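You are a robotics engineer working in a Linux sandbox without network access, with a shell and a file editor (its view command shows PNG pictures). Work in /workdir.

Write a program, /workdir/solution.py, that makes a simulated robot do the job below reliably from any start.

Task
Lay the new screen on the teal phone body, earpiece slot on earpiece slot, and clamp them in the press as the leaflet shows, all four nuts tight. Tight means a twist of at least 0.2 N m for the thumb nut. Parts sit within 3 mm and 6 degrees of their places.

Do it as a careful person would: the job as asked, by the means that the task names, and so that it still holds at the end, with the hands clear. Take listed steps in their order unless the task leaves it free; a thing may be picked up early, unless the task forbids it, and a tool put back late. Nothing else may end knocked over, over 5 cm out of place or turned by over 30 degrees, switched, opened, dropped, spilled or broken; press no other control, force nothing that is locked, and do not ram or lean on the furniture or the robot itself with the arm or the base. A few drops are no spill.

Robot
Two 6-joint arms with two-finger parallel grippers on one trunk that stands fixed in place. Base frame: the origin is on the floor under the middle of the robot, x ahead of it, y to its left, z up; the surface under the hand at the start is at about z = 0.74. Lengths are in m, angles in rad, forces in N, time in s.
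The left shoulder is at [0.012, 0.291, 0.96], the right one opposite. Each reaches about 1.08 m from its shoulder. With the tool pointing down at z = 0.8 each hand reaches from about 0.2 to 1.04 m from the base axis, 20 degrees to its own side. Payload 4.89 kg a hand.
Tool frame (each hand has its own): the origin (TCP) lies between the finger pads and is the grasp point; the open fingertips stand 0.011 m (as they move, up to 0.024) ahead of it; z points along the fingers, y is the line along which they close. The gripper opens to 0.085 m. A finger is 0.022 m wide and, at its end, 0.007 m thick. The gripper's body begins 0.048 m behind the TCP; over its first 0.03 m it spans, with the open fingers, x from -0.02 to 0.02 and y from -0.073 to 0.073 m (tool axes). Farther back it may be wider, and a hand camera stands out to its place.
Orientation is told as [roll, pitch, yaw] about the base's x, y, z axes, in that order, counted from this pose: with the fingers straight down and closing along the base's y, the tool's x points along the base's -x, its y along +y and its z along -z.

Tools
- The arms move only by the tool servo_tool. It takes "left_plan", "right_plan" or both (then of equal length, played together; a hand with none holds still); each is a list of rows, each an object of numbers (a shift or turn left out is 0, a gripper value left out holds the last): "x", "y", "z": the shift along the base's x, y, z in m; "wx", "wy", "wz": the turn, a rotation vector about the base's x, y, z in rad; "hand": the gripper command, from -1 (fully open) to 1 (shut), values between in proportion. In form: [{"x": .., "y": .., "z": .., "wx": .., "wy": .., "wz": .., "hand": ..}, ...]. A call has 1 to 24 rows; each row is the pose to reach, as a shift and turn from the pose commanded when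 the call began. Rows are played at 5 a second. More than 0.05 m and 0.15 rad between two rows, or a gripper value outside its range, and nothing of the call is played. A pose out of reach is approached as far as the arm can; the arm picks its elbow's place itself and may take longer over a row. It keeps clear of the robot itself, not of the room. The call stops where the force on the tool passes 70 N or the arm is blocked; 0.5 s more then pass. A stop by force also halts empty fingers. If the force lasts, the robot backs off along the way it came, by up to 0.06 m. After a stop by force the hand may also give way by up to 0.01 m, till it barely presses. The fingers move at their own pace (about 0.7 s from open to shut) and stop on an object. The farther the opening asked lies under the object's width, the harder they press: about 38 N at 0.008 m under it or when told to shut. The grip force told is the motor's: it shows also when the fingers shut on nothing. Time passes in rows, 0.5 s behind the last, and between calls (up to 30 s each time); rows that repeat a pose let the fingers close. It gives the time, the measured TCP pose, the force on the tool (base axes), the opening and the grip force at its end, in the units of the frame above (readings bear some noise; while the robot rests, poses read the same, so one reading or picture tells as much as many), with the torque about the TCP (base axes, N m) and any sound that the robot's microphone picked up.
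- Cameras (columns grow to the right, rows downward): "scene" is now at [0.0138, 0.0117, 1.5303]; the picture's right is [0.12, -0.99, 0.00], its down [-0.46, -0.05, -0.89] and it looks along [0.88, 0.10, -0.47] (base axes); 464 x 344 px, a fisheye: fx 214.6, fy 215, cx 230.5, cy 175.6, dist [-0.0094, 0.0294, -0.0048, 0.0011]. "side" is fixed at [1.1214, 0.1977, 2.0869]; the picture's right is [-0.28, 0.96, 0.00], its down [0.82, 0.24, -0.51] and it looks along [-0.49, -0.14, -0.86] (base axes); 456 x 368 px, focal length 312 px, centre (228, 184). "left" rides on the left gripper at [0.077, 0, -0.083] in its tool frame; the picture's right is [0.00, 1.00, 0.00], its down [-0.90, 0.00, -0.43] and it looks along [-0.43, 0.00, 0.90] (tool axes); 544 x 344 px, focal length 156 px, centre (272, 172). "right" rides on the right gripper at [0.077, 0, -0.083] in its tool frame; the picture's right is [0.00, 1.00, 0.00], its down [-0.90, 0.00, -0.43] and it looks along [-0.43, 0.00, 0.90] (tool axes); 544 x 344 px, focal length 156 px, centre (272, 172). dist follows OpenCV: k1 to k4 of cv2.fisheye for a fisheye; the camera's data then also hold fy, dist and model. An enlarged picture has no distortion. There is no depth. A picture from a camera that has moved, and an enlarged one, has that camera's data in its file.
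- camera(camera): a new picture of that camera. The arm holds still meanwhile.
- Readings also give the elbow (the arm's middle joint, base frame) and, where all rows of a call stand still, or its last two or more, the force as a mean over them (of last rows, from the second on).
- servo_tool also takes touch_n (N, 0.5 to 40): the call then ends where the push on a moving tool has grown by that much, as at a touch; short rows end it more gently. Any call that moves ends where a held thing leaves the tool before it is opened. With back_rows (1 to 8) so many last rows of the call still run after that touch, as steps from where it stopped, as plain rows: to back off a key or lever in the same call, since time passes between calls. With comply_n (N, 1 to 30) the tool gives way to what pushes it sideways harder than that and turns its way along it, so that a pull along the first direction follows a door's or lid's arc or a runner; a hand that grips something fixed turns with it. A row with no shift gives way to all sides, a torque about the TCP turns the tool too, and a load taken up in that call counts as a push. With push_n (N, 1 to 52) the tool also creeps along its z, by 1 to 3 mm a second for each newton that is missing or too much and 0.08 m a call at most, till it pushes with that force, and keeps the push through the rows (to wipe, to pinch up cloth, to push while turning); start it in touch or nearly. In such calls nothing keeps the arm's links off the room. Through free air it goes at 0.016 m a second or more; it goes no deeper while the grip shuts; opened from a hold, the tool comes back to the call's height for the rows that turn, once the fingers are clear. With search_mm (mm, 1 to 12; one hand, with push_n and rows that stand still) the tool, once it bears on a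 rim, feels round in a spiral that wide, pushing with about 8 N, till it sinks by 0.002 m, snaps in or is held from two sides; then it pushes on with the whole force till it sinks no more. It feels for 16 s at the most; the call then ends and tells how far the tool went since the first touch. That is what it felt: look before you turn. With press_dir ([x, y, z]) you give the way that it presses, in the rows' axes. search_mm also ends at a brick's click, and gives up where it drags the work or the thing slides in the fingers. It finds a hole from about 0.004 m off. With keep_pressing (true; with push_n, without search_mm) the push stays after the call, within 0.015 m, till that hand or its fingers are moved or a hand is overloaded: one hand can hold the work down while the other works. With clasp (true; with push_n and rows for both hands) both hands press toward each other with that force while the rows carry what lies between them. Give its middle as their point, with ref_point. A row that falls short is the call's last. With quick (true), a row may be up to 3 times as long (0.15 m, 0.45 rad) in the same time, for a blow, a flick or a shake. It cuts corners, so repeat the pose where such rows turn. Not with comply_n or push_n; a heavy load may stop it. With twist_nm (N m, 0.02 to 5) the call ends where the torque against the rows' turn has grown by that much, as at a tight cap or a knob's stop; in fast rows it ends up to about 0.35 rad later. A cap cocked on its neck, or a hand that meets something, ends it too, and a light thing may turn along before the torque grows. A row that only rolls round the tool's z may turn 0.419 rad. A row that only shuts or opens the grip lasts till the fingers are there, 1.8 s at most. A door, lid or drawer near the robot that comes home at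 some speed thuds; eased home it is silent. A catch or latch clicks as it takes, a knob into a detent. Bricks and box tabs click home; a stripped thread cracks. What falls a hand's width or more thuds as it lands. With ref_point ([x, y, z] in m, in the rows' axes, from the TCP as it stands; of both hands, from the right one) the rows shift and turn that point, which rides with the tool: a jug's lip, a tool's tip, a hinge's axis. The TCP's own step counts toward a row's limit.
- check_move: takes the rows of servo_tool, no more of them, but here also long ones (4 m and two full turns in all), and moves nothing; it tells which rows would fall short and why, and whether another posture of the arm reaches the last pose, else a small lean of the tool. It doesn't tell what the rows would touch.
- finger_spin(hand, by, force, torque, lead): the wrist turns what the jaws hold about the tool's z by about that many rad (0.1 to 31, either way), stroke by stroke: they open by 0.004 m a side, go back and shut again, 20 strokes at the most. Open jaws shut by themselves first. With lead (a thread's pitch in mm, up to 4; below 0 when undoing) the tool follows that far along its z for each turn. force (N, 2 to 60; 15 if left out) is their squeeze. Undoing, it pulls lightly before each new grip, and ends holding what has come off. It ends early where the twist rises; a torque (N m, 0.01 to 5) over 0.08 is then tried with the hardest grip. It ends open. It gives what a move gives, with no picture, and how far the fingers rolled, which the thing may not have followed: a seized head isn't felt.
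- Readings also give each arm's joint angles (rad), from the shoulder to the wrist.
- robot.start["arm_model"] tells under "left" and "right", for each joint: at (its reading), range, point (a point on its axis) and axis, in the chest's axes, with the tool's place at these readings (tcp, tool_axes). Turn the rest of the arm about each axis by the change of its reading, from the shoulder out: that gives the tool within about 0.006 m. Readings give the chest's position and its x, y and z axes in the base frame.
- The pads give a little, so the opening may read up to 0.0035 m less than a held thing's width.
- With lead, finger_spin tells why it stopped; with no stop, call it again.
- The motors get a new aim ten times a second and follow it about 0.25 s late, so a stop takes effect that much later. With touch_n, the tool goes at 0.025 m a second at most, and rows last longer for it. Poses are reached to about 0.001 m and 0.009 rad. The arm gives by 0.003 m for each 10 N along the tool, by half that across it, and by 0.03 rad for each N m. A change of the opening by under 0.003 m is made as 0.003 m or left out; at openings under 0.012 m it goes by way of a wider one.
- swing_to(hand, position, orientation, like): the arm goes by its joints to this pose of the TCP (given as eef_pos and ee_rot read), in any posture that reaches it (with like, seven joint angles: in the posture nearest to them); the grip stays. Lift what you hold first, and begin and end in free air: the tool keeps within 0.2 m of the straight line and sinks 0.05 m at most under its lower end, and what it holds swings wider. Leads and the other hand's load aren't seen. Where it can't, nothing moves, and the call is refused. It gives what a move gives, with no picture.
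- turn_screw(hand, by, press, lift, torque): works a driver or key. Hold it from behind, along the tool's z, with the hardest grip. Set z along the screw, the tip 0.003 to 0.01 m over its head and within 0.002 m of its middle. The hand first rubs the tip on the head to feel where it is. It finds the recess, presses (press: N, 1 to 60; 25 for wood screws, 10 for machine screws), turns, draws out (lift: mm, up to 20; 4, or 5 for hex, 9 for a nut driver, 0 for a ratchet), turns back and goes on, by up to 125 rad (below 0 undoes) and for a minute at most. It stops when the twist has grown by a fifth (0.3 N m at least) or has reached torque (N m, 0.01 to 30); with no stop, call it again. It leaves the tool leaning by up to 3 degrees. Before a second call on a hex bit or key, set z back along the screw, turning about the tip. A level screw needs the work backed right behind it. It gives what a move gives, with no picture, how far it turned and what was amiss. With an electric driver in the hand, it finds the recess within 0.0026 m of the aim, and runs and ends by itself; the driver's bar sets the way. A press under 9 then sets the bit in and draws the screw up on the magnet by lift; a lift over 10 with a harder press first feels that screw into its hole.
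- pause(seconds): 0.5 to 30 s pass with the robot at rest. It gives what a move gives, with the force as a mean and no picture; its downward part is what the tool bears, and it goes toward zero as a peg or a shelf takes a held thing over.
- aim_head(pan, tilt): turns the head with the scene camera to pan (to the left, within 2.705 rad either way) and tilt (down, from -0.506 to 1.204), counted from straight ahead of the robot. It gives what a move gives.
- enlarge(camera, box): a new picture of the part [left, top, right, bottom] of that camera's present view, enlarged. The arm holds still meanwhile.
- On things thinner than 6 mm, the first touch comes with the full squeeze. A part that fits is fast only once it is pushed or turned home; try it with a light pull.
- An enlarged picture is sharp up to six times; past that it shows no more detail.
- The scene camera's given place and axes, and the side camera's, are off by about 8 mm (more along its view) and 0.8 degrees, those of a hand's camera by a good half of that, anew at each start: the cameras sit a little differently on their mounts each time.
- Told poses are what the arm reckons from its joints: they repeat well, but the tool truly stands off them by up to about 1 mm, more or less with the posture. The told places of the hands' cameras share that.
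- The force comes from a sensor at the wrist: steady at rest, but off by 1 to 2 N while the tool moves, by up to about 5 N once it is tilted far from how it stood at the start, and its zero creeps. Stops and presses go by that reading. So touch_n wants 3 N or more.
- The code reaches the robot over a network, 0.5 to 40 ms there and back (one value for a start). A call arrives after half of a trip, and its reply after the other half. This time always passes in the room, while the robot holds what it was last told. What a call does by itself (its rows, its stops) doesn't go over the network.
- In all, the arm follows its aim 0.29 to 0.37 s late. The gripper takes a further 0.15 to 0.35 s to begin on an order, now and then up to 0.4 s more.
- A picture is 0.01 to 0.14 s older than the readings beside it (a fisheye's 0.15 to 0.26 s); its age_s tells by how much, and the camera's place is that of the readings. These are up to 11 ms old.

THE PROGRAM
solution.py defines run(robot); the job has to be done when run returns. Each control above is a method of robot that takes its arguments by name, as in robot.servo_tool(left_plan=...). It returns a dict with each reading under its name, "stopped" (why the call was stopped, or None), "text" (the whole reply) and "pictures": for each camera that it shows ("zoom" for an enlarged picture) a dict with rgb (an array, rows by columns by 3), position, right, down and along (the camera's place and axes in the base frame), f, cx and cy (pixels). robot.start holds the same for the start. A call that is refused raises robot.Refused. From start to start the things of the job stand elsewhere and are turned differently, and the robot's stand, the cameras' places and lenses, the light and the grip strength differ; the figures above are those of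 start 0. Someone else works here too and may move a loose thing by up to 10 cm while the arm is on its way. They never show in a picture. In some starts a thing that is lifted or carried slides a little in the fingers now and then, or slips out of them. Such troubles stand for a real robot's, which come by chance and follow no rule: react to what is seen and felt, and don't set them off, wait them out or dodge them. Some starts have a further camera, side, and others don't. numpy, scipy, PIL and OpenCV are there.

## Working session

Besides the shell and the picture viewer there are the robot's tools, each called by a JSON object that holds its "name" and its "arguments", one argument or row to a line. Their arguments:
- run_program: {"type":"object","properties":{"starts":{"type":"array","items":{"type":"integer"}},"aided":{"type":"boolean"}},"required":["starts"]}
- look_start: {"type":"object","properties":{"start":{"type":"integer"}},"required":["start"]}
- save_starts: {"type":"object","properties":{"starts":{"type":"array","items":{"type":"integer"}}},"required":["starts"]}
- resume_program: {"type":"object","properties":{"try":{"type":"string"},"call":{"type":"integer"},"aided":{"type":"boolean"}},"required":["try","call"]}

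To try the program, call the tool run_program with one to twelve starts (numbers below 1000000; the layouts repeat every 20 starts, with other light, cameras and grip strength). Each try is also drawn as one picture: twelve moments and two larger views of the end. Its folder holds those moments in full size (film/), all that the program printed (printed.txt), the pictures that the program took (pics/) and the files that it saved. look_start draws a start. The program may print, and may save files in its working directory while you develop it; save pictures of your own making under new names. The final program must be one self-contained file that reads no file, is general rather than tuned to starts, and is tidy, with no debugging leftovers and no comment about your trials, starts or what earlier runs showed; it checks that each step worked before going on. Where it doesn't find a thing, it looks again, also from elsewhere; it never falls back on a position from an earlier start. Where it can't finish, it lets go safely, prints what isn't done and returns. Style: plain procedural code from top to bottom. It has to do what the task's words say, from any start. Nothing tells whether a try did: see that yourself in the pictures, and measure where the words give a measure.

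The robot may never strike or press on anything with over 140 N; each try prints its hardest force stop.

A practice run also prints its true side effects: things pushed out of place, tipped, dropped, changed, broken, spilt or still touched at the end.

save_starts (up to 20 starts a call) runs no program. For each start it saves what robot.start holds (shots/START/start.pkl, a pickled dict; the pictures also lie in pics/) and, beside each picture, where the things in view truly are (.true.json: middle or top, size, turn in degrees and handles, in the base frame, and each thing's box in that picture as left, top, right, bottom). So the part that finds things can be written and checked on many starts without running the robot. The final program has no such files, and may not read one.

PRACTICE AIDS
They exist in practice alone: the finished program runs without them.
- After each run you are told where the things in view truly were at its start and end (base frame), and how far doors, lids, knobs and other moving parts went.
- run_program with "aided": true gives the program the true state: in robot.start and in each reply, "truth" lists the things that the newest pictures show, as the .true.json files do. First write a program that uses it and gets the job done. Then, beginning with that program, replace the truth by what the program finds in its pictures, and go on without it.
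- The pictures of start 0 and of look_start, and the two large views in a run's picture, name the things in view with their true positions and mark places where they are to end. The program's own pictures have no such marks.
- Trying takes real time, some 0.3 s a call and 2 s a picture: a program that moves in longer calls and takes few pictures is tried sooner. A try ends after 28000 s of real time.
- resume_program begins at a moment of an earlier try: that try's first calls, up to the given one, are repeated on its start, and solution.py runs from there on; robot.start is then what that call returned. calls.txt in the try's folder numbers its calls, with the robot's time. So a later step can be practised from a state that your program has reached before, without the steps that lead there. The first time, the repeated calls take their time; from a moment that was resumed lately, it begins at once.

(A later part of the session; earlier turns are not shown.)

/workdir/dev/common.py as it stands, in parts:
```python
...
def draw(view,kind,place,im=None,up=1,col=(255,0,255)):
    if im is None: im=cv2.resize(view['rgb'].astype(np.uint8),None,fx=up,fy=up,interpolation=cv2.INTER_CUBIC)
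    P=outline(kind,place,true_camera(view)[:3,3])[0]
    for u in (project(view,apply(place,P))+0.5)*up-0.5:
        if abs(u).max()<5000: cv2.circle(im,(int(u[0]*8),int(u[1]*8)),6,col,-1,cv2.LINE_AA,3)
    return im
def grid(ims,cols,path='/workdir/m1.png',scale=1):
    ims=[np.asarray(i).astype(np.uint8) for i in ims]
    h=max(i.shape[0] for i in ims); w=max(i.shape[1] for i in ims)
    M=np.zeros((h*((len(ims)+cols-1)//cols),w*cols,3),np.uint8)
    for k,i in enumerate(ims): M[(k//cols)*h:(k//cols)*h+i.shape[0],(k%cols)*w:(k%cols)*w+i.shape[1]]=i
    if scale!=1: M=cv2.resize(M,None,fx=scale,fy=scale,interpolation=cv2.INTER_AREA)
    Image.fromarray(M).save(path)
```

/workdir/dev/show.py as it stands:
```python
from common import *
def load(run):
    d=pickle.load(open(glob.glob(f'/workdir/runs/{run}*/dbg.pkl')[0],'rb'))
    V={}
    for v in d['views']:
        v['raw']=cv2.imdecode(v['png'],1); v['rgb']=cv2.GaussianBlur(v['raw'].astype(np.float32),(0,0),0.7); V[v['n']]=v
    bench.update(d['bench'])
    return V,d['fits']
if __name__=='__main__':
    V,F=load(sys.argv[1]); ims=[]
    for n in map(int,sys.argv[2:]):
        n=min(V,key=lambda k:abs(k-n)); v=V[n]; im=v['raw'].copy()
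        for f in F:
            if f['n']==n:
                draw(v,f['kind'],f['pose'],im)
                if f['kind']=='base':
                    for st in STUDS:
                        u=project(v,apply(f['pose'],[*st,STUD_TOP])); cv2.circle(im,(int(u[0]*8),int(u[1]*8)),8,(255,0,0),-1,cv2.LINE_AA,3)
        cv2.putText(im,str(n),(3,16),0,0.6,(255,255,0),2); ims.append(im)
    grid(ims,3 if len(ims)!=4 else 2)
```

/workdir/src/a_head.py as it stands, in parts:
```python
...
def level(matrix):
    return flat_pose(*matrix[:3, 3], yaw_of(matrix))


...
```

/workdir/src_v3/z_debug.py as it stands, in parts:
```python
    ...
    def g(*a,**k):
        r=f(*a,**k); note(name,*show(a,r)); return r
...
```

View /workdir/m1.png

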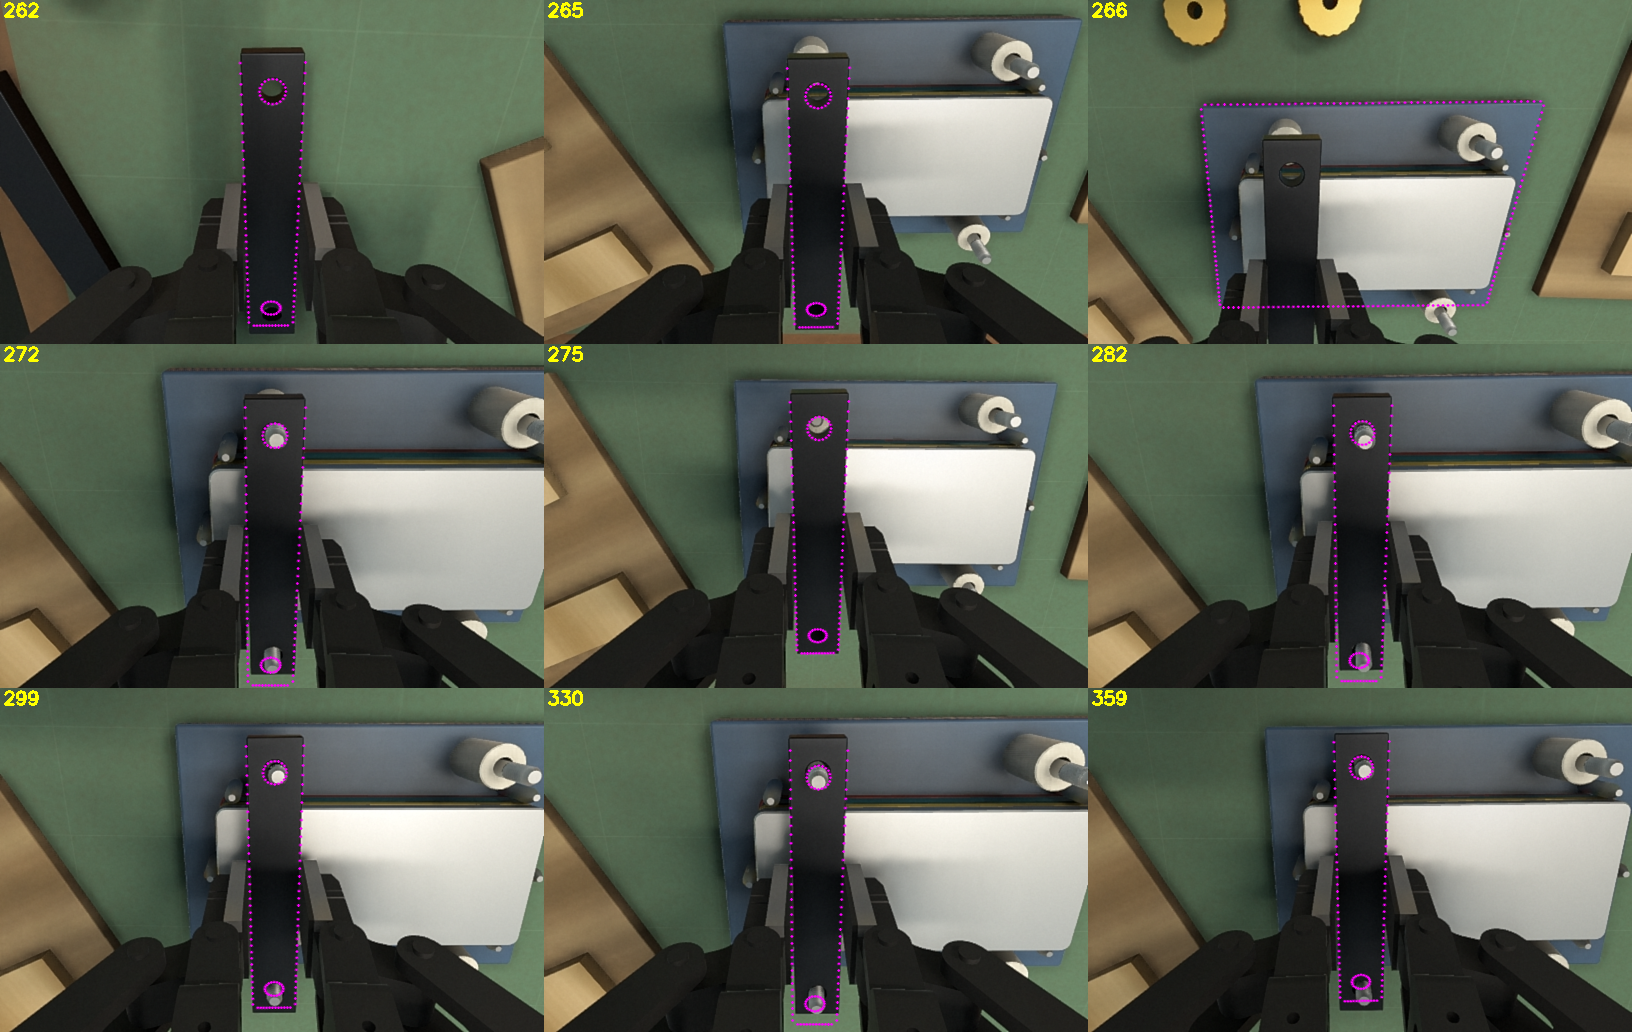

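```bash
cd /workdir; python3 - <<'P'
import glob,re
import numpy as np
for f in sorted(glob.glob('runs/0[123]*/log.txt')):
    L=open(f).read().split('\n'); gap=None; kind=None
    for l in L:
        m=re.search(r'\] put (\w+) (\S+)',l)
        if m: kind,gap=m.group(1),float(m.group(2))
        m=re.search(r'\] search (\S+)',l)
        if m: gap=float(m.group(1))
        m=re.search(r'^\[(\d+) .*\] off \[(.*?)\] \[(.*?)\]',l)
        if m:
            p=np.array(m.group(2).split(),float); a=np.array(m.group(3).split(),float)
            if (np.hypot(*p[:2])>5 or p[2]>3 or np.hypot(*a[:2])>2.86) and 'start212' not in f:
                print(f[5:-8],m.group(1),kind,'gap %.1f'%(gap*1000),p.round(1),a.round(1))
P
```

```text
Traceback (most recent call last):
  File "<stdin>", line 9, in <module>
ValueError: could not convert string to float: 'stopped'
```

```bash
cd /workdir; python3 - <<'P'
import glob,re
import numpy as np
for f in sorted(glob.glob('runs/0[123]*/log.txt')):
    L=open(f).read().split('\n'); gap=None; kind=None
    for l in L:
        m=re.search(r'\] put (\w+) ([-\d.e]+) ',l)
        if m: kind,gap=m.group(1),float(m.group(2))
        m=re.search(r'\] search ([-\d.e]+) ',l)
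        if m: gap=float(m.group(1))
        m=re.search(r'^\[(\d+) .*\] off \[(.*?)\] \[(.*?)\]',l)
        if m:
            p=np.array(m.group(2).split(),float); a=np.array(m.group(3).split(),float)
            if (np.hypot(*p[:2])>5 or p[2]>3 or np.hypot(*a[:2])>2.86) and 'start212' not in f:
                print(f[5:-8],m.group(1),kind,'gap %.1f'%(gap*1000),p.round(1),a.round(1))
P
```

```text
019_start42 237 bar gap -0.1 [-3.4 -0.   2.6] [-0.1  6.9 -0.6]
020_start40 304 bar gap -0.2 [2.9 0.1 2. ] [-0.3 -3.8 -0.3]
020_start55 283 bar gap 0.1 [-2.9  0.6  2.1] [ 0.2  5.1 -0.6]
020_start55 312 bar gap -0.4 [-3.2  0.3  1.9] [ 0.1  5.4 -0.4]
020_start55 321 bar gap 0.9 [-2.5  0.2  2.5] [ 0.3  5.  -0.5]
024_start82 358 bar gap 2.1 [-2.4  0.7  2.7] [0.5 4.  0.1]
024_start82 367 bar gap 1.9 [-2.7  1.   3.2] [-0.4  6.  -0.4]
024_start82 375 bar gap 3.1 [-0.9  0.7  4.9] [-0.7  7.6 -1.8]
024_start82 385 bar gap 3.5 [0.  1.  3.5] [-1.   1.4 -0.4]
024_start82 395 bar gap 3.8 [-1.4  0.6  5.5] [ 0.4  4.9 -1.4]
024_start82 415 bar gap 3.1 [-2.   0.8  3.1] [ 0.5  0.5 -0. ]
024_start82 424 bar gap 5.0 [-0.8  0.3  4.7] [0.1 2.  0. ]
024_start82 433 bar gap 5.9 [0.  0.5 5.6] [-0.   0.8  0. ]
024_start82 443 bar gap 5.8 [-0.2  1.3  6. ] [-0.4  0.2 -0.4]
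024_start82 453 bar gap 4.4 [ 0.8 -0.1  5.1] [-0.5  1.9 -0.4]
024_start82 476 bar gap 2.1 [-2.4 -0.2  4.5] [-0.4  7.9 -1.2]
024_start82 484 bar gap 4.0 [-1.6 -0.3  6. ] [-0.4  7.5 -1.5]
024_start82 494 bar gap 4.3 [-0.9 -0.1  3.6] [ 0.4  0.1 -0.3]
024_start82 504 bar gap 3.4 [-0.3  3.2  4.9] [-0.7  6.5 -1.9]
024_start82 514 bar gap 3.3 [-1.8  1.7  5.5] [-0.7  6.1 -1.2]
024_start82 548 bar gap 3.2 [-0.3  0.   3. ] [ 1.2  1.7 -1.1]
024_start82 556 bar gap 2.7 [-1.   1.2  4.5] [-1.   6.6 -1.3]
024_start82 564 bar gap 3.9 [-1.8 -0.2  3.5] [-0.5  3.3 -1.2]
024_start82 574 bar gap 3.9 [-1.6  1.1  5.2] [-0.2  6.5 -0.9]
024_start82 584 bar gap 3.8 [1.6 0.4 3.5] [ 0.4 -0.5 -0.1]
024_start82 606 bar gap 3.5 [-0.7  1.2  4.4] [ 0.9  1.5 -0.7]
024_start82 616 bar gap 2.9 [-1.4 -0.   4.4] [-0.1  5.9 -1.1]
024_start82 626 bar gap 4.0 [-1.2  0.1  4.8] [-0.4  3.7 -1.6]
024_start82 636 bar gap 3.6 [1.7 0.9 3.6] [-0.4  1.  -2. ]
024_start82 646 bar gap 4.3 [-1.7  1.9  5.1] [-1.2  4.1 -1.1]
024_start82 669 bar gap 2.0 [-1.9  1.4  3.7] [-0.3  5.1 -0.7]
024_start82 679 bar gap 3.6 [-2.8  0.9  6.1] [-1.2  8.3 -1.3]
024_start82 688 bar gap 3.3 [0.6 0.  4.1] [-0.5  1.3 -0.7]
024_start82 698 bar gap 5.3 [-1.   0.3  6.1] [-0.4  6.  -1.1]
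024_start82 708 bar gap 3.5 [-0.4  0.7  7. ] [-0.7  7.4 -2. ]
024_start82 795 bar gap 1.9 [0.1 0.7 3.1] [-0.   3.1 -0.6]
024_start82 805 bar gap 3.1 [-2.1  1.5  5.1] [-1.   7.5 -1.2]
024_start82 815 bar gap 2.9 [-0.3 -0.1  3.6] [-0.4  2.3 -0.6]
024_start82 833 bar gap 4.7 [-2.3  0.7  5.7] [ 0.4  2.4 -1.1]
024_start82 855 bar gap 1.5 [-1.9 -0.1  4.1] [-0.9  4.7 -0.9]
024_start82 865 bar gap 3.8 [-2.  -0.2  5.5] [-0.2  5.6 -0.4]
024_start82 873 bar gap 2.4 [-2.6  1.2  5.6] [-0.   7.5 -1. ]
024_start82 883 bar gap 2.4 [-0.9 -0.2  4.5] [ 0.1  5.5 -1. ]
024_start82 893 bar gap 2.8 [0.3 1.  5.1] [-0.4  6.8 -2.2]
024_start82 917 bar gap 2.6 [-2.9  0.9  4. ] [ 0.6  6.3 -1.2]
024_start82 926 bar gap 2.7 [-1.5  1.   5.5] [-0.6  7.5 -1.9]
024_start82 936 bar gap 3.8 [-1.5  1.5  5.5] [ 0.3  7.2 -1.3]
024_start82 946 bar gap 3.8 [-0.6  1.5  3.5] [-0.3  2.6 -1.1]
024_start82 956 bar gap 5.0 [-0.9  1.6  4.9] [-0.3  2.4 -0.3]
024_start82 977 bar gap 1.8 [-1.   0.2  3.5] [-0.6  4.8 -2. ]
024_start82 986 bar gap 1.8 [-0.4  2.7  4.2] [ 0.1  6.6 -1.7]
024_start82 1029 bar gap 1.5 [-1.9  1.   4. ] [ 0.6  5.3 -0.7]
024_start82 1038 bar gap 3.6 [-1.3 -0.1  3.7] [-0.7  1.5 -1.1]
024_start82 1047 bar gap 4.9 [-0.8 -0.6  4.3] [-0.3 -1.3  0.2]
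024_start82 1055 bar gap 3.3 [-0.6  0.6  4.4] [ 1.2  2.8 -1.7]
024_start82 1064 bar gap 2.1 [-2.4  0.2  4.2] [-0.3  6.8 -0.3]
024_start82 1087 bar gap 3.0 [-3.1  1.1  4.9] [ 0.1  7.3 -0.8]
024_start82 1097 bar gap 2.3 [-1.3  1.8  4.3] [ 0.3  6.2 -1. ]
024_start82 1105 bar gap 2.7 [-2.3  1.6  4.5] [-0.8  7.3 -1.3]
024_start82 1114 bar gap 2.6 [-0.5  0.8  3. ] [ 0.6  6.  -1. ]
024_start82 1124 bar gap 3.3 [-0.4  0.9  5.7] [-0.2  7.6 -2. ]
024_start82 1146 bar gap 1.9 [-2.1  1.7  5.7] [-0.8  8.3 -1.7]
024_start82 1166 bar gap 2.6 [-1.1  1.3  4.9] [-0.8  5.8 -0.6]
024_start82 1174 bar gap 2.7 [-2.1  0.8  3.8] [-0.9  5.3 -1.2]
024_start82 1182 bar gap 3.2 [-1.   2.2  5.3] [-0.9  6.8 -1.1]
024_start82 1214 bar gap 3.0 [-1.5 -0.3  4.3] [ 0.1  5.6 -0.8]
024_start82 1222 bar gap 3.1 [-1.8  0.8  4.3] [-0.   5.9 -1.3]
024_start82 1232 bar gap 3.2 [-0.9  0.4  4.9] [ 0.1  5.8 -2.2]
024_start82 1242 bar gap 3.4 [-0.3 -0.7  3.2] [ 0.   1.1 -0.2]
024_start82 1263 bar gap 2.0 [-1.3  2.   3.7] [-0.5  5.4 -1.1]
024_start82 1272 bar gap 2.2 [-2.   1.6  5. ] [-0.   7.8 -1.8]
024_start82 1300 bar gap 2.4 [-2.6  1.5  4.7] [-0.4  6.2 -0.9]
024_start82 1321 bar gap 1.8 [-1.9  0.1  4.3] [-1.5  6.8 -1.7]
024_start82 1331 bar gap 3.8 [-2.3  1.5  5.4] [-1.4  7.  -1.2]
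024_start82 1341 bar gap 4.7 [ 0.7 -0.5  4.7] [ 0.2  0.1 -1. ]
024_start82 1350 bar gap 4.6 [0.1 1.4 4.7] [-0.2  0.1 -0.1]
024_start82 1360 bar gap 4.6 [0.2 1.1 4.9] [-1.   0.7 -0.4]
024_start86 312 bar gap 0.2 [-2.  -0.1  0.6] [-0.3  3.  -0.6]
024_start86 417 bar gap 0.3 [ 2.6 -0.3  2.7] [ 0.3 -5.3 -0.5]
024_start86 427 bar gap 0.9 [ 2.8 -0.5  2.5] [-0.2 -5.2  0.4]
024_start86 436 bar gap -1.0 [ 2.5 -1.4  1.8] [ 1.  -4.1 -0.5]
024_start89 511 bar gap -1.5 [-3.   0.6  1.5] [ 0.   4.2 -0.8]
025_start100 458 bar gap -0.4 [ 0.2 -0.5 -3.9] [-0.5  4.3 -0.1]
025_start107 364 bar gap -0.7 [2.2 0.2 2. ] [ 0.3 -7.  -1.5]
026_start200 308 bar gap 0.0 [2.9 0.2 1.7] [ 0.4 -4.4 -0.7]
026_start200 318 bar gap 0.4 [ 2.4 -1.3  1.5] [ 0.1 -4.5 -1.2]
026_start200 326 bar gap 1.3 [ 2.2 -0.3  2.8] [ 0.  -4.4 -0.5]
026_start200 334 bar gap 0.5 [3.  0.2 2.5] [-0.1 -5.7 -0.7]
026_start200 343 bar gap -0.0 [2.9 0.  2.6] [-0.1 -6.2 -0.7]
026_start200 365 bar gap 0.1 [2.9 0.1 1.4] [ 0.2 -3.9 -0.4]
026_start201 311 bar gap -0.3 [-3.6  0.9  2.4] [-0.1  5.4 -0.5]
026_start206 320 bar gap 0.0 [ 3.3 -1.   3.5] [ 0.2 -7.4 -0.2]
026_start207 312 bar gap 0.6 [ 2.8 -0.4  2.2] [-0.5 -6.9 -0.3]
030_start100 116 bar gap -0.3 [-2.6  0.1  2.2] [-0.1  5.2 -0.3]
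033_start217 286 bar gap 11.7 [ 0.5  1.1 10.4] [ -0.2 -10.3  -0.4]
033_start217 294 bar gap 10.0 [ 3.9 -4.7  6.9] [  0.4 -13.7   1.6]
033_start217 304 bar gap 8.1 [0.8 0.9 6.6] [-0.3 -1.1  0.2]
033_start217 313 bar gap 9.2 [-0.8  0.6  9.2] [-0.4 -0.4 -0.1]
033_start217 323 bar gap 9.8 [ 1.  -0.2  9.6] [ 0.3 -1.3  0.5]
```

```bash
cd /workdir; sed -n '/\[262 /,/\[345 /p' runs/033_start217/log.txt | grep -v "STOP\|fit ba\|follow_base" | cut -c1-170; cd dev;  python3 - <<'P'
from show import *
V,F=load('033_start217'); ims=[]
for n in (265,273,277,280,286,294,304,313,323):
    n=min(V,key=lambda k:abs(k-n))
    v=V[n]; im=v['raw'].copy()
    fs=[f for f in F if f['n']==n]
    if fs:
        f=max(fs,key=lambda f:f['q']); draw(v,f['kind'],f['pose'],im)
    cv2.putText(im,str(n),(3,16),0,0.6,(255,255,0),2); ims.append(im)
grid(ims,3)
P
```

```text
(no output)
```

View /workdir/m1.png

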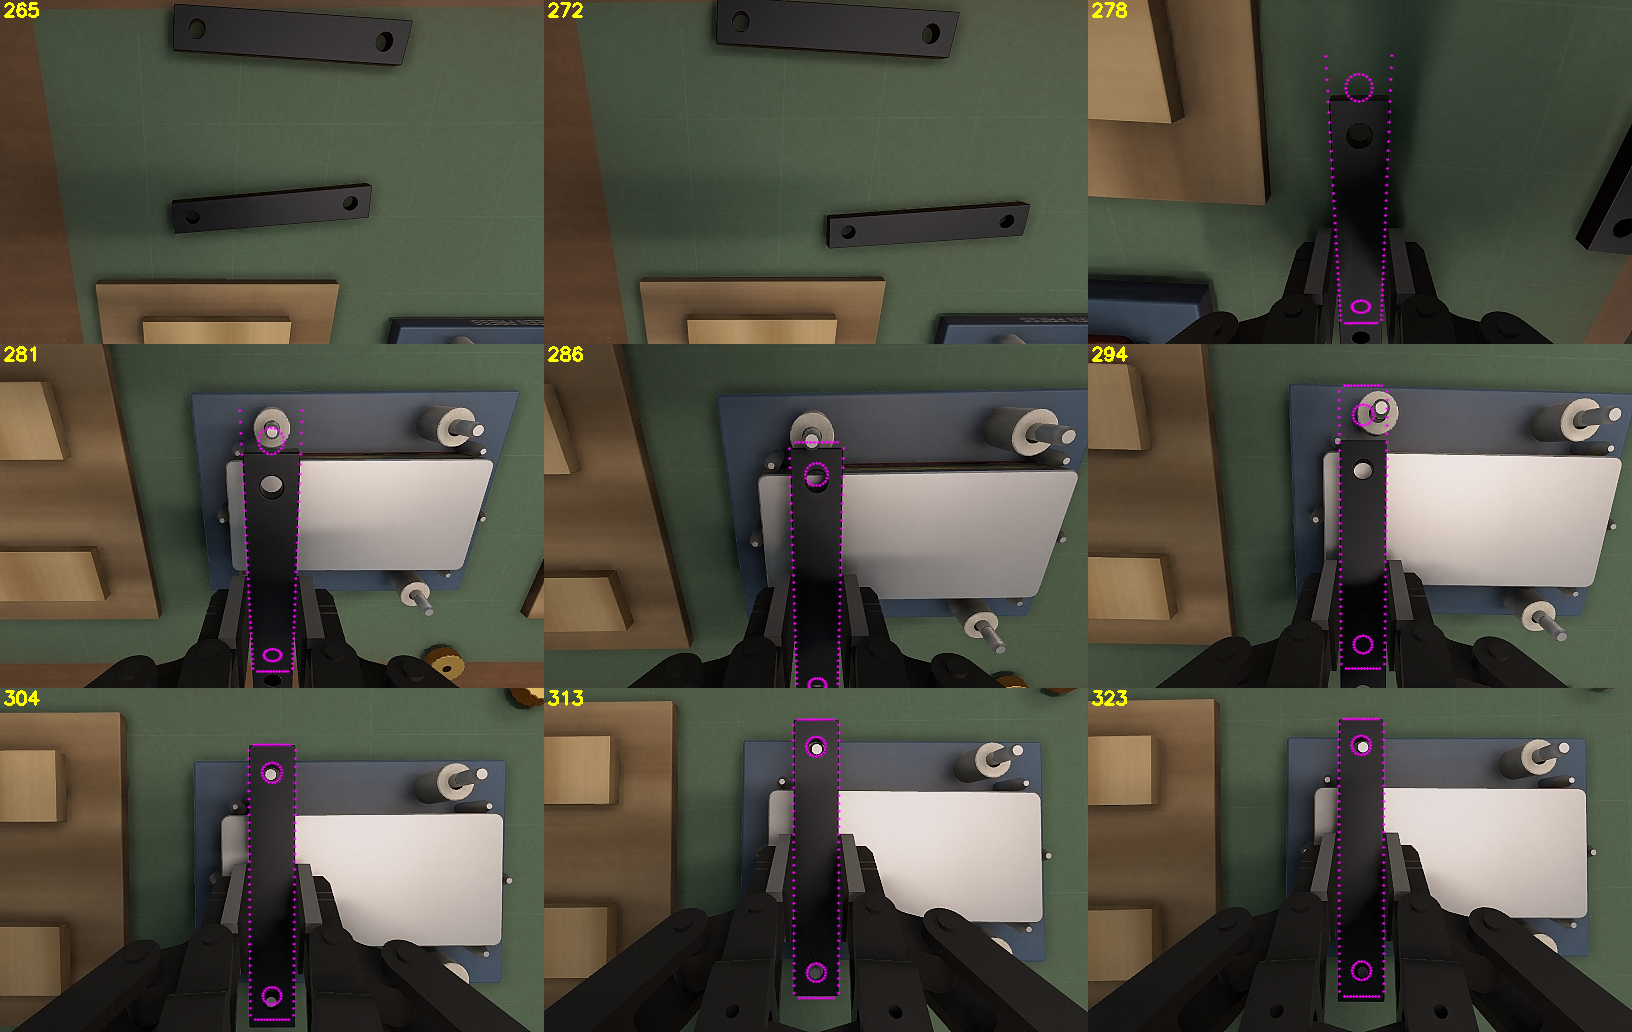

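```bash
cd /workdir; awk -F'[][ ]' '$2>=263 && $2<=345' runs/033_start217/log.txt | grep -v "STOP\|fit ba[s]\|follow_base" | cut -c1-150 | head -70; echo;  awk -F'[][ ]' '$2>=272 && $2<=335' runs/033_start210/log.txt | grep -v "STOP\|fit ba[s]\|follow_base" | grep -v "fit bar.* q 0.[0-4]" | cut -c1-150 | head -50
```

```text
[263 t368] fit plate q 0.99 d [-0.28 -0.38  0.34] [ 0.4 -0.1  0.1]  | w 0.0851 g 0.1
[263 t368] fit plate q 0.99 d [ 0.05 -0.02  0.  ] [0. 0. 0.]  | w 0.0851 g 0.1
[263 t368] locate plate True 0.9917 [  0.  -0. -90.] [ 654.5 -179.6  770.7]  | w 0.0851 g 0.1
[263 t368] PLACED plate | w 0.0851 g 0.1
[267 t372] fit bar q 0.80 d [-0.3  -1.43  0.37] [-0.7 -0.7  0.2]  | w 0.0851 g 0.1
[267 t372] fit bar q 0.81 d [-0.53 -2.11 -0.27] [-4.9 14.9  0.7]  | w 0.0851 g 0.1
[267 t372] fit bar q 0.79 d [1.04 1.88 5.79] [-0.6 -0.7  0.2]  | w 0.0851 g 0.1
[267 t372] fit bar q 0.60 d [ 2.   -0.7   0.39] [-10.1   5.6   3.4]  | w 0.0851 g 0.1
[267 t372] fit bar q 0.77 d [0.1  1.42 3.97] [  1.3 -13.8  -1.1]  | w 0.0851 g 0.1
[267 t372] fit bar q 0.80 d [1.04 0.08 6.09] [16.6 -0.8 -0.1]  | w 0.0851 g 0.1
[267 t372] fit bar q 0.95 d [ 2.21 -0.49  1.82] [10.3 12.9  2.5]  | w 0.0851 g 0.1
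[267 t372] locate bar True 0.9468 [-7. -4. 96.] [ 526.  -345.3  737.1]  | w 0.0851 g 0.1
[267 t372] plan bar [  7.  -4. -85.] [0.5199 0.0362 0.7561] [-0. -8. 90.] 0 | w 0.0851 g 0.1
[269 t382] blocked 0.0029 | w 0.0261 g 0.4
[274 t389] fit bar q 0.29 d [ 2.37 -1.42 -2.27] [81.5 -0.4 -0.9]  | w 0.0848 g 0.0
[274 t389] fit bar q 0.31 d [-1.   -0.25  5.63] [81.1  1.6  1.4]  | w 0.0848 g 0.0
[274 t389] fit bar q 0.17 d [ 0.42  2.87 -2.39] [ 1.4 -9.8 -2.1]  | w 0.0848 g 0.0
[274 t389] fit bar q 0.00 d [0. 0. 0.] [-0.  0.  0.]  | w 0.0848 g 0.0
[274 t389] fit bar q 0.00 d [0. 0. 0.] [-0.  0.  0.]  | w 0.0848 g 0.0
[274 t389] fit bar q 0.00 d [0. 0. 0.] [-0.  0.  0.]  | w 0.0848 g 0.0
[274 t389] fit bar q 0.29 d [ 2.63 -1.15  0.  ] [64.2 -0.4 -0.8]  | w 0.0848 g 0.0
[274 t389] fit bar q 0.18 d [-0.01 -3.4   7.52] [49.8  2.1 11.9]  | w 0.0848 g 0.0
[274 t389] fit bar q 0.16 d [ 0.6   3.65 -3.24] [  1.2 -11.2  -1.3]  | w 0.0848 g 0.0
[274 t389] fit bar q 0.00 d [ 0. -0. -0.] [ 0.  0. -0.]  | w 0.0848 g 0.0
[274 t389] fit bar q 0.00 d [-0.  0.  0.] [-0.  0.  0.]  | w 0.0848 g 0.0
[274 t389] fit bar q 0.00 d [-0.  0.  0.] [-0.  0. -0.]  | w 0.0848 g 0.0
[274 t389] fit bar q 0.17 d [ 0.45 -2.29 12.13] [48.6  9.1  6.6]  | w 0.0848 g 0.0
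[274 t389] fit bar q 0.16 d [-0.75 -0.56  9.31] [33.1  9.8 10.4]  | w 0.0848 g 0.0
[274 t389] fit bar q 0.16 d [ 0.7   3.3  -4.06] [  0.5 -12.3  -0. ]  | w 0.0848 g 0.0
[274 t389] fit bar q 0.30 d [0.03 0.46 0.57] [-1.1  2.8 -2.3]  | w 0.0848 g 0.0
[274 t389] fit bar q 0.48 d [ 3.25 -0.78  4.64] [69.4 16.2 -1.1]  | w 0.0848 g 0.0
[274 t389] fit bar q 0.38 d [10.56 -2.26 -0.9 ] [ -8.4 -12.6  -2.9]  | w 0.0848 g 0.0
[274 t389] fit bar q 0.50 d [ 9.73 -1.92 -6.66] [ 0.8 -0.5 -1.2]  | w 0.0848 g 0.0
[274 t389] fit bar q 0.42 d [11.93  0.29  0.26] [11.7 18.5  1.3]  | w 0.0848 g 0.0
[274 t389] fit bar q 0.65 d [ 9.6  -0.27  7.07] [ 17.2 -15.4  -3.9]  | w 0.0848 g 0.0
[274 t389] fit bar q 0.30 d [0.12 1.88 0.59] [-1.6 -0.4 -1.2]  | w 0.0848 g 0.0
[274 t389] fit bar q 0.41 d [2.49 2.1  6.65] [53.3 10.5  0.7]  | w 0.0848 g 0.0
[274 t389] fit bar q 0.30 d [-0.16  1.94  0.69] [ -1.2 -15.2  -0.2]  | w 0.0848 g 0.0
[274 t389] fit bar q 0.34 d [ 6.54 -6.44 27.41] [-91.4  18.8   5.3]  | w 0.0848 g 0.0
[274 t389] fit bar q 0.62 d [ 5.2  -6.99 23.51] [-68.9  24.3   7.2]  | w 0.0848 g 0.0
[274 t389] fit bar q 0.41 d [ 6.94 -2.89 13.78] [-82.2  14.7   4.3]  | w 0.0848 g 0.0
[274 t389] fit bar q 0.54 d [ 1.12  9.84 10.19] [34.6 -0.6 -1.2]  | w 0.0848 g 0.0
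[274 t389] fit bar q 0.44 d [1.82 5.25 6.87] [ 32.4  20.3 -13.9]  | w 0.0848 g 0.0
[274 t389] fit bar q 0.47 d [-4.27 -2.91  0.12] [ 37.2 -10.3  -5.2]  | w 0.0848 g 0.0
[274 t389] fit bar q 0.40 d [ 0.45 -0.19  0.  ] [0.  0.  0.4]  | w 0.0848 g 0.0
[274 t389] locate bar True 0.6543 [-1.  1. 93.] [ 537.7 -296.2  740.8]  | w 0.0848 g 0.0
[274 t389] plan bar [ 0.  0. 94.] [ 0.6549 -0.2199  0.7771] [0. 0. 0.] 0 | w 0.0848 g 0.0
[278 t401] fit bar q 0.57 d [-0.25  0.44  0.  ] [0.  0.  0.4]  | w 0.0182 g 16.2
[278 t401] fit bar q 0.63 d [-1.32 -0.05 -0.05] [-0.   4.6 -0.3]  | w 0.0182 g 16.2
[279 t402] lifted bar | w 0.0182 g 15.5
[281 t406] fit bar q 0.77 d [ 0.21 -0.04  0.93] [ 0.  -1.9 -0.1]  | w 0.0182 g 15.8
[281 t406] fit bar q 0.77 d [ 0.02 -0.04  6.92] [ 0.  -1.6 -0.1]  | w 0.0182 g 15.8
[281 t406] fit bar q 0.56 d [-1.13 -0.02  0.84] [ 0.  -2.1 -0. ]  | w 0.0182 g 15.8
[281 t406] fit bar q 0.75 d [ 1.44 -0.04  1.03] [ 0.  -2.  -0.1]  | w 0.0182 g 15.8
[281 t406] fit bar q 0.56 d [ 2.87 -0.02  0.83] [ 0.  -2.1 -0. ]  | w 0.0182 g 15.8
[281 t406] fit bar q 0.76 d [-1.8  -0.05  1.1 ] [ 0.  -1.7 -0.1]  | w 0.0182 g 15.8
[281 t406] slide bar 0.7746 0.9144 [ 0.2101 -0.0382  0.9328] -1.9274 | w 0.0182 g 15.8
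[284 t409] put bar 0.0173 | w 0.0182 g 16.3
[285 t413] search 0.0117 stopped in row 3 (right hand): it sank and bears again, or is held from two sides; the commanded pose is now the measured one
[286 t413] fit bar q 0.69 d [ 0.05 -0.02 -1.13] [ 0.  -9.  -0.1]  | w 0.0182 g 15.8
[286 t413] fit bar q 0.66 d [ 1.44 -0.03  4.7 ] [ 0.  -9.  -0.1]  | w 0.0182 g 15.8
[286 t413] fit bar q 0.65 d [ 0.91 -0.02 -1.54] [-0.  -9.1  0. ]  | w 0.0182 g 15.8
[286 t413] fit bar q 0.68 d [ 3.32 -0.03 -0.38] [ 0.  -8.8 -0.1]  | w 0.0182 g 15.8
[286 t413] fit bar q 0.52 d [ 2.42 -0.01 -2.04] [ 0.  -9.3 -0. ]  | w 0.0182 g 15.8
[286 t413] fit bar q 0.73 d [ 4.76 -0.05  0.8 ] [ 0.  -9.4 -0.1]  | w 0.0182 g 15.8
[286 t413] slide bar 0.6875 2.6974 [ 0.0454 -0.0176 -1.1313] -9.0303 | w 0.0182 g 15.8
[286 t413] off [ 0.5331  1.0819 10.421 ] [ -0.184  -10.2695  -0.3976] | w 0.0182 g 15.8
[289 t416] fit bar q 0.62 d [ 0.41 -0.03 -0.3 ] [-0.  -0.1  0. ]  | w 0.0182 g 15.7
[289 t416] fit bar q 0.64 d [-0.01 -0.03  5.65] [-0.   0.4 -0.1]  | w 0.0182 g 15.7
[289 t416] fit bar q 0.58 d [-1.44 -0.03 -0.32] [ 0.  -0.1 -0. ]  | w 0.0182 g 15.7

[272 t386] fit plate q 0.80 d [-0.57  0.    0.53] [-2.   0.  -0.3]  | w 0.0851 g 0.0
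[272 t386] fit plate q 0.80 d [1.64 0.31 0.54] [-2.  -0.   1.1]  | w 0.0851 g 0.0
[272 t386] fit plate q 0.80 d [ 1.73  0.32 -0.  ] [-1.7 17.2  1.1]  | w 0.0851 g 0.0
[272 t386] fit plate q 0.80 d [-0.22  0.27  0.56] [-1.9 -0.  -0.4]  | w 0.0851 g 0.0
[272 t386] fit plate q 0.68 d [-0.05 -0.15  0.  ] [ 0.  0. -0.]  | w 0.0851 g 0.0
[272 t386] locate plate True 0.8 [ -2.   0. 146.] [ 727.2 -224.2  770.7]  | w 0.0851 g 0.0
[272 t386] PLACED plate | w 0.0851 g 0.0
[276 t390] fit bar q 0.75 d [0.11 0.43 0.46] [ 0.7 -0.3  0.9]  | w 0.0851 g 0.1
[276 t390] fit bar q 0.90 d [-0.21 -3.43 -4.24] [-19.3  12.5   2.1]  | w 0.0851 g 0.1
[276 t390] fit bar q 0.75 d [0.11 0.43 0.46] [ 0.7 -0.3  0.9]  | w 0.0851 g 0.1
[276 t390] fit bar q 0.90 d [-0.21 -3.43 -4.24] [-19.3  12.5   2.1]  | w 0.0851 g 0.1
[276 t390] fit bar on edge q 0.97 d [ 0.11  2.45 -8.27] [26.2 -0.6  1. ]  | w 0.0851 g 0.1
[276 t390] fit bar on edge q 0.95 d [-0.43  6.23  4.93] [41.6 -1.3  6.2]  | w 0.0851 g 0.1
[276 t390] locate bar on edge False 0.0 [26. -1. 91.] [ 568.2 -399.6  731.6]  | w 0.0851 g 0.1
[286 t403] survey bar567,-564 bar760,-246 nut525,-428 nut585,-221 nut823,-517 nut570,-299 | w 0.0851 g 0.0
[291 t410] fit bar q 0.57 d [ 2.41 -0.7   4.11] [25.4  0.3  2.4]  | w 0.0851 g 0.0
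[291 t410] fit bar on edge q 0.52 d [ 0.79 -5.36  7.09] [-22.8 -16.5  -7. ]  | w 0.0851 g 0.0
[291 t410] fit bar on edge q 0.53 d [ 0.97 -7.12  5.29] [ -3.9 -14.5  -9.2]  | w 0.0851 g 0.0
[291 t410] locate bar on edge False 0.0 [ -31.  -16. -118.] [ 756.1 -251.3  785.1]  | w 0.0851 g 0.0
[301 t430] survey bar567,-564 bar569,-400 nut584,-221 nut525,-428 nut573,-299 nut822,-518 | w 0.0851 g 0.1
[305 t439] fit bar q 0.70 d [-0.35 -0.6   0.96] [-1.1 -0.9  1.1]  | w 0.0851 g 0.0
[305 t439] fit bar q 0.67 d [-0.64 -4.15 -1.66] [-19.7  16.4   1.1]  | w 0.0851 g 0.0
[305 t439] fit bar q 0.71 d [-0.63 -0.59  0.83] [ -1.3 -18.1   1.1]  | w 0.0851 g 0.0
[305 t439] fit bar q 0.70 d [-0.35 -0.83  0.76] [16.5 -1.2  0.8]  | w 0.0851 g 0.0
[305 t439] fit bar q 0.72 d [-0.09 -0.89  0.82] [16.6 15.8  3.4]  | w 0.0851 g 0.0
[305 t439] fit bar q 0.70 d [-0.6  -0.82  0.61] [ 16.6 -18.1  -1.9]  | w 0.0851 g 0.0
[305 t439] fit bar q 0.71 d [-0.36 -0.29  1.11] [-18.3  -0.5   1.3]  | w 0.0851 g 0.0
[305 t439] fit bar q 0.73 d [-0.46 -0.67  0.01] [-16.  -15.9   2.7]  | w 0.0851 g 0.0
[305 t439] fit bar q 0.52 d [ 0.29 -7.99  5.32] [-27.6  -1.    0.6]  | w 0.0851 g 0.0
[305 t439] fit bar q 0.72 d [-0.12 -1.09  0.54] [34.2 14.8  5.6]  | w 0.0851 g 0.0
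[305 t439] fit bar q 0.76 d [-0.32 -0.53 -0.64] [ 36.  -15.3  -4.3]  | w 0.0851 g 0.0
[305 t439] fit bar q 0.71 d [-0.36  0.06  1.15] [-35.4  -0.1   1.4]  | w 0.0851 g 0.0
[305 t439] fit bar q 0.70 d [0.15 0.78 4.59] [-1.  -0.9  1.1]  | w 0.0851 g 0.0
[305 t439] fit bar q 0.53 d [ 1.05 -2.9   1.78] [-20.5  16.6   1.1]  | w 0.0851 g 0.0
[305 t439] fit bar q 0.70 d [-1.21  0.79  4.43] [ -1.1 -18.1   1.2]  | w 0.0851 g 0.0
[305 t439] fit bar q 0.71 d [ 0.15 -0.61  4.63] [16.2 -1.2  0.8]  | w 0.0851 g 0.0
[305 t439] fit bar q 0.71 d [ 1.51 -0.62  4.36] [16.5 15.8  3.4]  | w 0.0851 g 0.0
[305 t439] fit bar q 0.74 d [-1.04 -0.38  3.44] [ 18.8 -16.   -2.1]  | w 0.0851 g 0.0
[305 t439] fit bar q 0.71 d [0.14 2.13 4.15] [-17.9  -0.6   1.3]  | w 0.0851 g 0.0
[305 t439] fit bar q 0.72 d [ 0.14 -1.98  4.23] [33.1 -1.3  0.4]  | w 0.0851 g 0.0
[305 t439] fit bar q 0.71 d [ 1.49 -1.91  3.98] [34.2 14.8  5.6]  | w 0.0851 g 0.0
[305 t439] fit bar q 0.71 d [-0.82 -1.43  2.99] [ 35.7 -15.   -4. ]  | w 0.0851 g 0.0
[305 t439] fit bar q 0.71 d [0.14 3.23 3.35] [-35.3  -0.2   1.4]  | w 0.0851 g 0.0
[305 t439] fit bar q 0.76 d [-0.17 -0.01  0.  ] [0.  0.  0.5]  | w 0.0851 g 0.0
[305 t439] locate bar True 0.755 [ 1.  1. 90.] [ 569.7 -399.9  739.8]  | w 0.0851 g 0.0
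[305 t439] plan bar [  0.   0. -89.] [ 0.6936 -0.2014  0.7769] [ 0.  0. 56.] 0 | w 0.0851 g 0.0
[309 t451] fit bar q 0.98 d [-0.6   0.21  0.  ] [ 0.   0.  -0.4]  | w 0.0182 g 23.1
[309 t451] fit bar q 1.00 d [ 1.42 -0.1  -1.18] [-0.  -4.5  0. ]  | w 0.0182 g 23.1
[310 t452] lifted bar | w 0.0182 g 22.7
[316 t460] fit bar q 0.54 d [-0.63  8.85 15.18] [ 44.4 -16.7   4.8]  | w 0.0848 g 0.1
```

```bash
cd /workdir/dev; cat t_rec2.py; cat t_rec.py; cat sub.py; ls ../runs | tr '\n' ' ' | fold -w 200 | tail -12; du -sh ../runs; df -h /workdir | tail -1
```

```text
# replay first looks at flat parts: old vs new fit_flat
from show import *
import re, common
def note(*a): pass
new_fit=common.fit
src=open('/tmp/b_old.py').read(); exec(src[src.index('def fit(views'):],common.__dict__); old_fit=common.fit
KINDS=sys.argv[2].split(',')
rows=[]
for r in sorted(x for p in sys.argv[1].split(',') for x in glob.glob(f'/workdir/runs/{p}*')):
    if not glob.glob(r+'/dbg.pkl'): continue
    V,F=load(r.split('/')[-1]); seen=set(); placed=list(bench['placed']); rep={}
    pn=[int(m) for m in re.findall(r'\[(\d+) t\d+\] PLACED',open(r+'/log.txt').read())]
    for f in F:
        if len(f.get('ns',[]))!=2 or tuple(f['ns']) in seen: continue
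        seen.add(tuple(f['ns'])); views=[V[n] for n in f['ns']]; k=f['kind']
        if k not in KINDS: continue
        T=[t for t in views[-1]['truth'] or [] if NAME.get(t['name'])==k]
        t=min(T,key=lambda t:np.linalg.norm(t['centre'][:2]-f['guess'][:2,3])) if T else None
        if t and np.linalg.norm(t['centre'][:2]-f['guess'][:2,3])>0.04: continue
        key=tuple(np.round(f['guess'][:2,3]/0.01)); rep[key]=rep.get(key,0)+1
        if rep[key]>7: continue
        b=[g for g in F if g['kind']=='base' and g['n']<=f['n']+1 and g['q']>0.6]
        bench['base']=level(b[-1]['pose']); bench['base'][2,3]=bench['table']; bench['placed']=[x for x in placed[:sum(n<f['n'] for n in pn)] if x[0]!=k or k not in LAYERS]; bench['white']=f['white']
        res=[]
        for ff in (old_fit,new_fit):
            common.fit=ff
            p,q=recognise(views,k,f['guess'])
            if t: e=np.linalg.norm(middle_of(k,p)-t['centre'])*1000; dt=abs(np.degrees(tilt_of(p))-(t['tilt'] if k=='nut' else min(t['tilt'],180-t['tilt'])))
            else: e=min(abs(p[2,3]-bench['table']-h) for h in (0,0.016,SEATS[k][0][2]))*1000; dt=np.degrees(tilt_of(p))
            res.append((q,e,dt,'miss' if q<FOUND else 'WRONG' if e>3 or dt>(3 if k in LAYERS else 8) else 'ok'))
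        rows.append(res)
        if res[0][3]!=res[1][3] or res[1][3]=='WRONG': print(r[-11:],f['ns'][-1],k,t and t['tilt'],*[f"{q:.2f} e{e:.1f} t{dt:.0f} {s} |" for q,e,dt,s in res],flush=True)
    del V,F
for i in (0,1): print({s:sum(r[i][3]==s for r in rows) for s in ('ok','WRONG','miss')},np.mean([r[i][0] for r in rows if r[i][3]=='ok']),np.mean([r[i][1] for r in rows if r[i][3]=='ok']))
# replay all two-view looks of some runs through recognise()
from show import *
import re
def note(*a): pass
kinds=sys.argv[2].split(','); verbose=len(sys.argv)>3
rows=[]; ims=[]
for r in sorted(x for p in sys.argv[1].split(',') for x in glob.glob(f'/workdir/runs/{p}*')):
    if not glob.glob(r+'/dbg.pkl'): continue
    V,F=load(r.split('/')[-1]); seen=set(); placed=list(bench['placed'])
    pn=[int(m) for m in re.findall(r'\[(\d+) t\d+\] PLACED',open(r+'/log.txt').read())]; rep={}
    for f in F:
        if len(f.get('ns',[]))!=2 or tuple(f['ns']) in seen: continue
        seen.add(tuple(f['ns'])); views=[V[n] for n in f['ns']]; k=f['kind'].replace('lying ','')
        if k not in kinds: continue
        T=[t for t in views[-1]['truth'] or [] if NAME.get(t['name'])==k] or [dict(centre=np.zeros(3),tilt=-1)]
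        t=min(T,key=lambda t:np.linalg.norm(t['centre'][:2]-f['guess'][:2,3]))
        d0=np.linalg.norm(t['centre'][:2]-f['guess'][:2,3])
        key=tuple(np.round(f['guess'][:2,3]/0.01)); rep[key]=rep.get(key,0)+1
        if rep[key]>3: continue
        b=[g for g in F if g['kind']=='base' and g['n']<=f['n']+1 and g['q']>0.6]
        bench['base']=level(b[-1]['pose']); bench['base'][2,3]=bench['table']; bench['placed']=placed[:sum(n<f['n'] for n in pn)]; bench['white']=f['white']
        guess=f['guess'] if 'lying' not in f['kind'] else level(f['guess'])
        t0=time.time(); p,q=recognise(views,k,guess); dt=time.time()-t0
        t=min(T,key=lambda t:np.linalg.norm(t['centre'][:2]-p[:2,3])) if q>0.58 else t
        e=(middle_of(k,p)-t['centre'])*1000; tt=min(t['tilt'],180-t['tilt']) if k=='sleeve' else t['tilt']
        rows.append((r[-11:],f['ns'][-1],k,d0,tt,q,e,np.degrees(tilt_of(p)),dt))
        bad=np.linalg.norm(e)>3.5 or abs(np.degrees(tilt_of(p))-tt)>8
        isplaced=any(o==k and np.linalg.norm(middle_of(k,s)-t['centre'])<0.008 for o,s in placed_parts())
        if (q>0.58 and bad) or (q<=0.58 and d0<0.04 and not isplaced) or tt>5 and verbose or 0.45<q<0.66:
            print(r[-11:],f['ns'][-1],k,f"d0 {d0*1000:.0f} tilt {tt} -> q {q:.2f} e {e.round(1)} tilt {np.degrees(tilt_of(p)):.0f} {dt:.1f}s",'WRONG' if q>0.58 and bad else 'miss' if q<=0.58 else 'ok',flush=True)
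print(len(rows),'looks; tilted',sum(r[4]>2 for r in rows),'found',sum(r[5]>0.58 for r in rows),'mean q',np.mean([r[5] for r in rows if r[5]>0.58]),'time',np.mean([r[-1] for r in rows]),np.max([r[-1] for r in rows]))
def sub(path, pairs):
    s=open(path).read()
    for a,b in pairs:
        if isinstance(a,tuple):
            i=s.index(a[0]); j=s.index(a[1],i) if a[1] else len(s); s=s[:i]+b+s[j:]
        else:
            assert s.count(a)==1,(path,a,s.count(a))
            s=s.replace(a,b)
    open(path,'w').write(s)
002_start0 003_start0 004_start0 005_start20 005_start21 005_start22 005_start23 005_start24 005_start25 005_start26 005_start27 005_start28 005_start29 005_start30 005_start31 006_start22 007_start22
 008_start22 009_start22 010_start22 011_start26 012_start26 013_start26 014_start26 015_start26 016_start26 017_start26 018_start26 019_start29 019_start36 019_start42 019_start46 020_start40 020_sta
rt43 020_start44 020_start53 020_start55 020_start59 021_start60 021_start61 021_start62 021_start63 021_start65 021_start67 021_start68 021_start69 022_start62 023_start60 023_start63 023_start65 023
_start68 023_start69 023_start71 024_start82 024_start83 024_start86 024_start89 024_start92 024_start97 025_start100 025_start101 025_start104 025_start107 025_start108 025_start114 026_start200 026_
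start201 026_start202 026_start203 026_start204 026_start205 026_start206 026_start207 026_start208 026_start209 027_start209 028_start114 029_start104 030_start100 031_start108 032_start100 033_start
210 033_start211 033_start212 033_start213 033_start214 033_start215 033_start216 033_start217 033_start218 033_start219 033_start225 033_start229 5.2G	../runs
/dev/vda        252G  6.6G   75G   9% /
```

```bash
cd /workdir/dev; cat > x_bar.py <<'P'
# collect the two-view looks and the in-hand looks at bars
from show import *
import re
looks=[]; inhand=[]
def slim(v): return {k:x for k,x in v.items() if k not in ('rgb','raw')}
for r in sorted(glob.glob('/workdir/runs/0[123]*')):
    if int(r.split('/')[-1][:3])<19 or not glob.glob(r+'/dbg.pkl'): continue
    d=pickle.load(open(r+'/dbg.pkl','rb')); V={v['n']:v for v in d['views']}; F=d['fits']; B=d['bench']
    seen=set(); rep={}; placed=list(B['placed']); cnt=0
    pn=[int(m) for m in re.findall(r'\[(\d+) t\d+\] PLACED',open(r+'/log.txt').read())]
    for f in F:
        if f['kind']!='bar' or 'ns' not in f or tuple(f['ns']) in seen: continue
        seen.add(tuple(f['ns']))
        b=[g for g in F if g['kind']=='base' and g['n']<=f['n']+1 and g['q']>0.6]
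        if not b: continue
        base=level(b[-1]['pose']); base[2,3]=B['table']
        st=dict(B,base=base,placed=placed[:sum(n<f['n'] for n in pn)+len(placed)-len(pn) if len(pn)<len(placed) and False else sum(n<f['n'] for n in pn)],white=f['white'],mount=f['mount'])
        st['placed']=[p for p in placed if p[0] not in('bar','nut')]+[p for p in placed if p[0]=='bar'][:len([1 for m in re.findall(r'\[(\d+) t\d+\] PLACED bar',open(r+'/log.txt').read()) if int(m)<f['n']])]
        item=dict(run=r.split('/')[-1],n=f['n'],views=[V[n] for n in f['ns']],guess=f['guess'],bench=st,slack=f['slack'])
        if len(f['ns'])==2:
            key=tuple(np.round(f['guess'][:2,3]/0.01)); rep[key]=rep.get(key,0)+1
            if rep[key]<=3: looks.append(item)
        else:
            cnt+=1
            if cnt<=16: inhand.append(item)
pickle.dump((looks,inhand),open('/workdir/dev/bars.pkl','wb')); print(len(looks),len(inhand))
P
python3 x_bar.py; ls -la bars.pkl
```

```text
217 290
-rw-r--r-- 1 agent agent 170138927 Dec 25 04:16 bars.pkl
```

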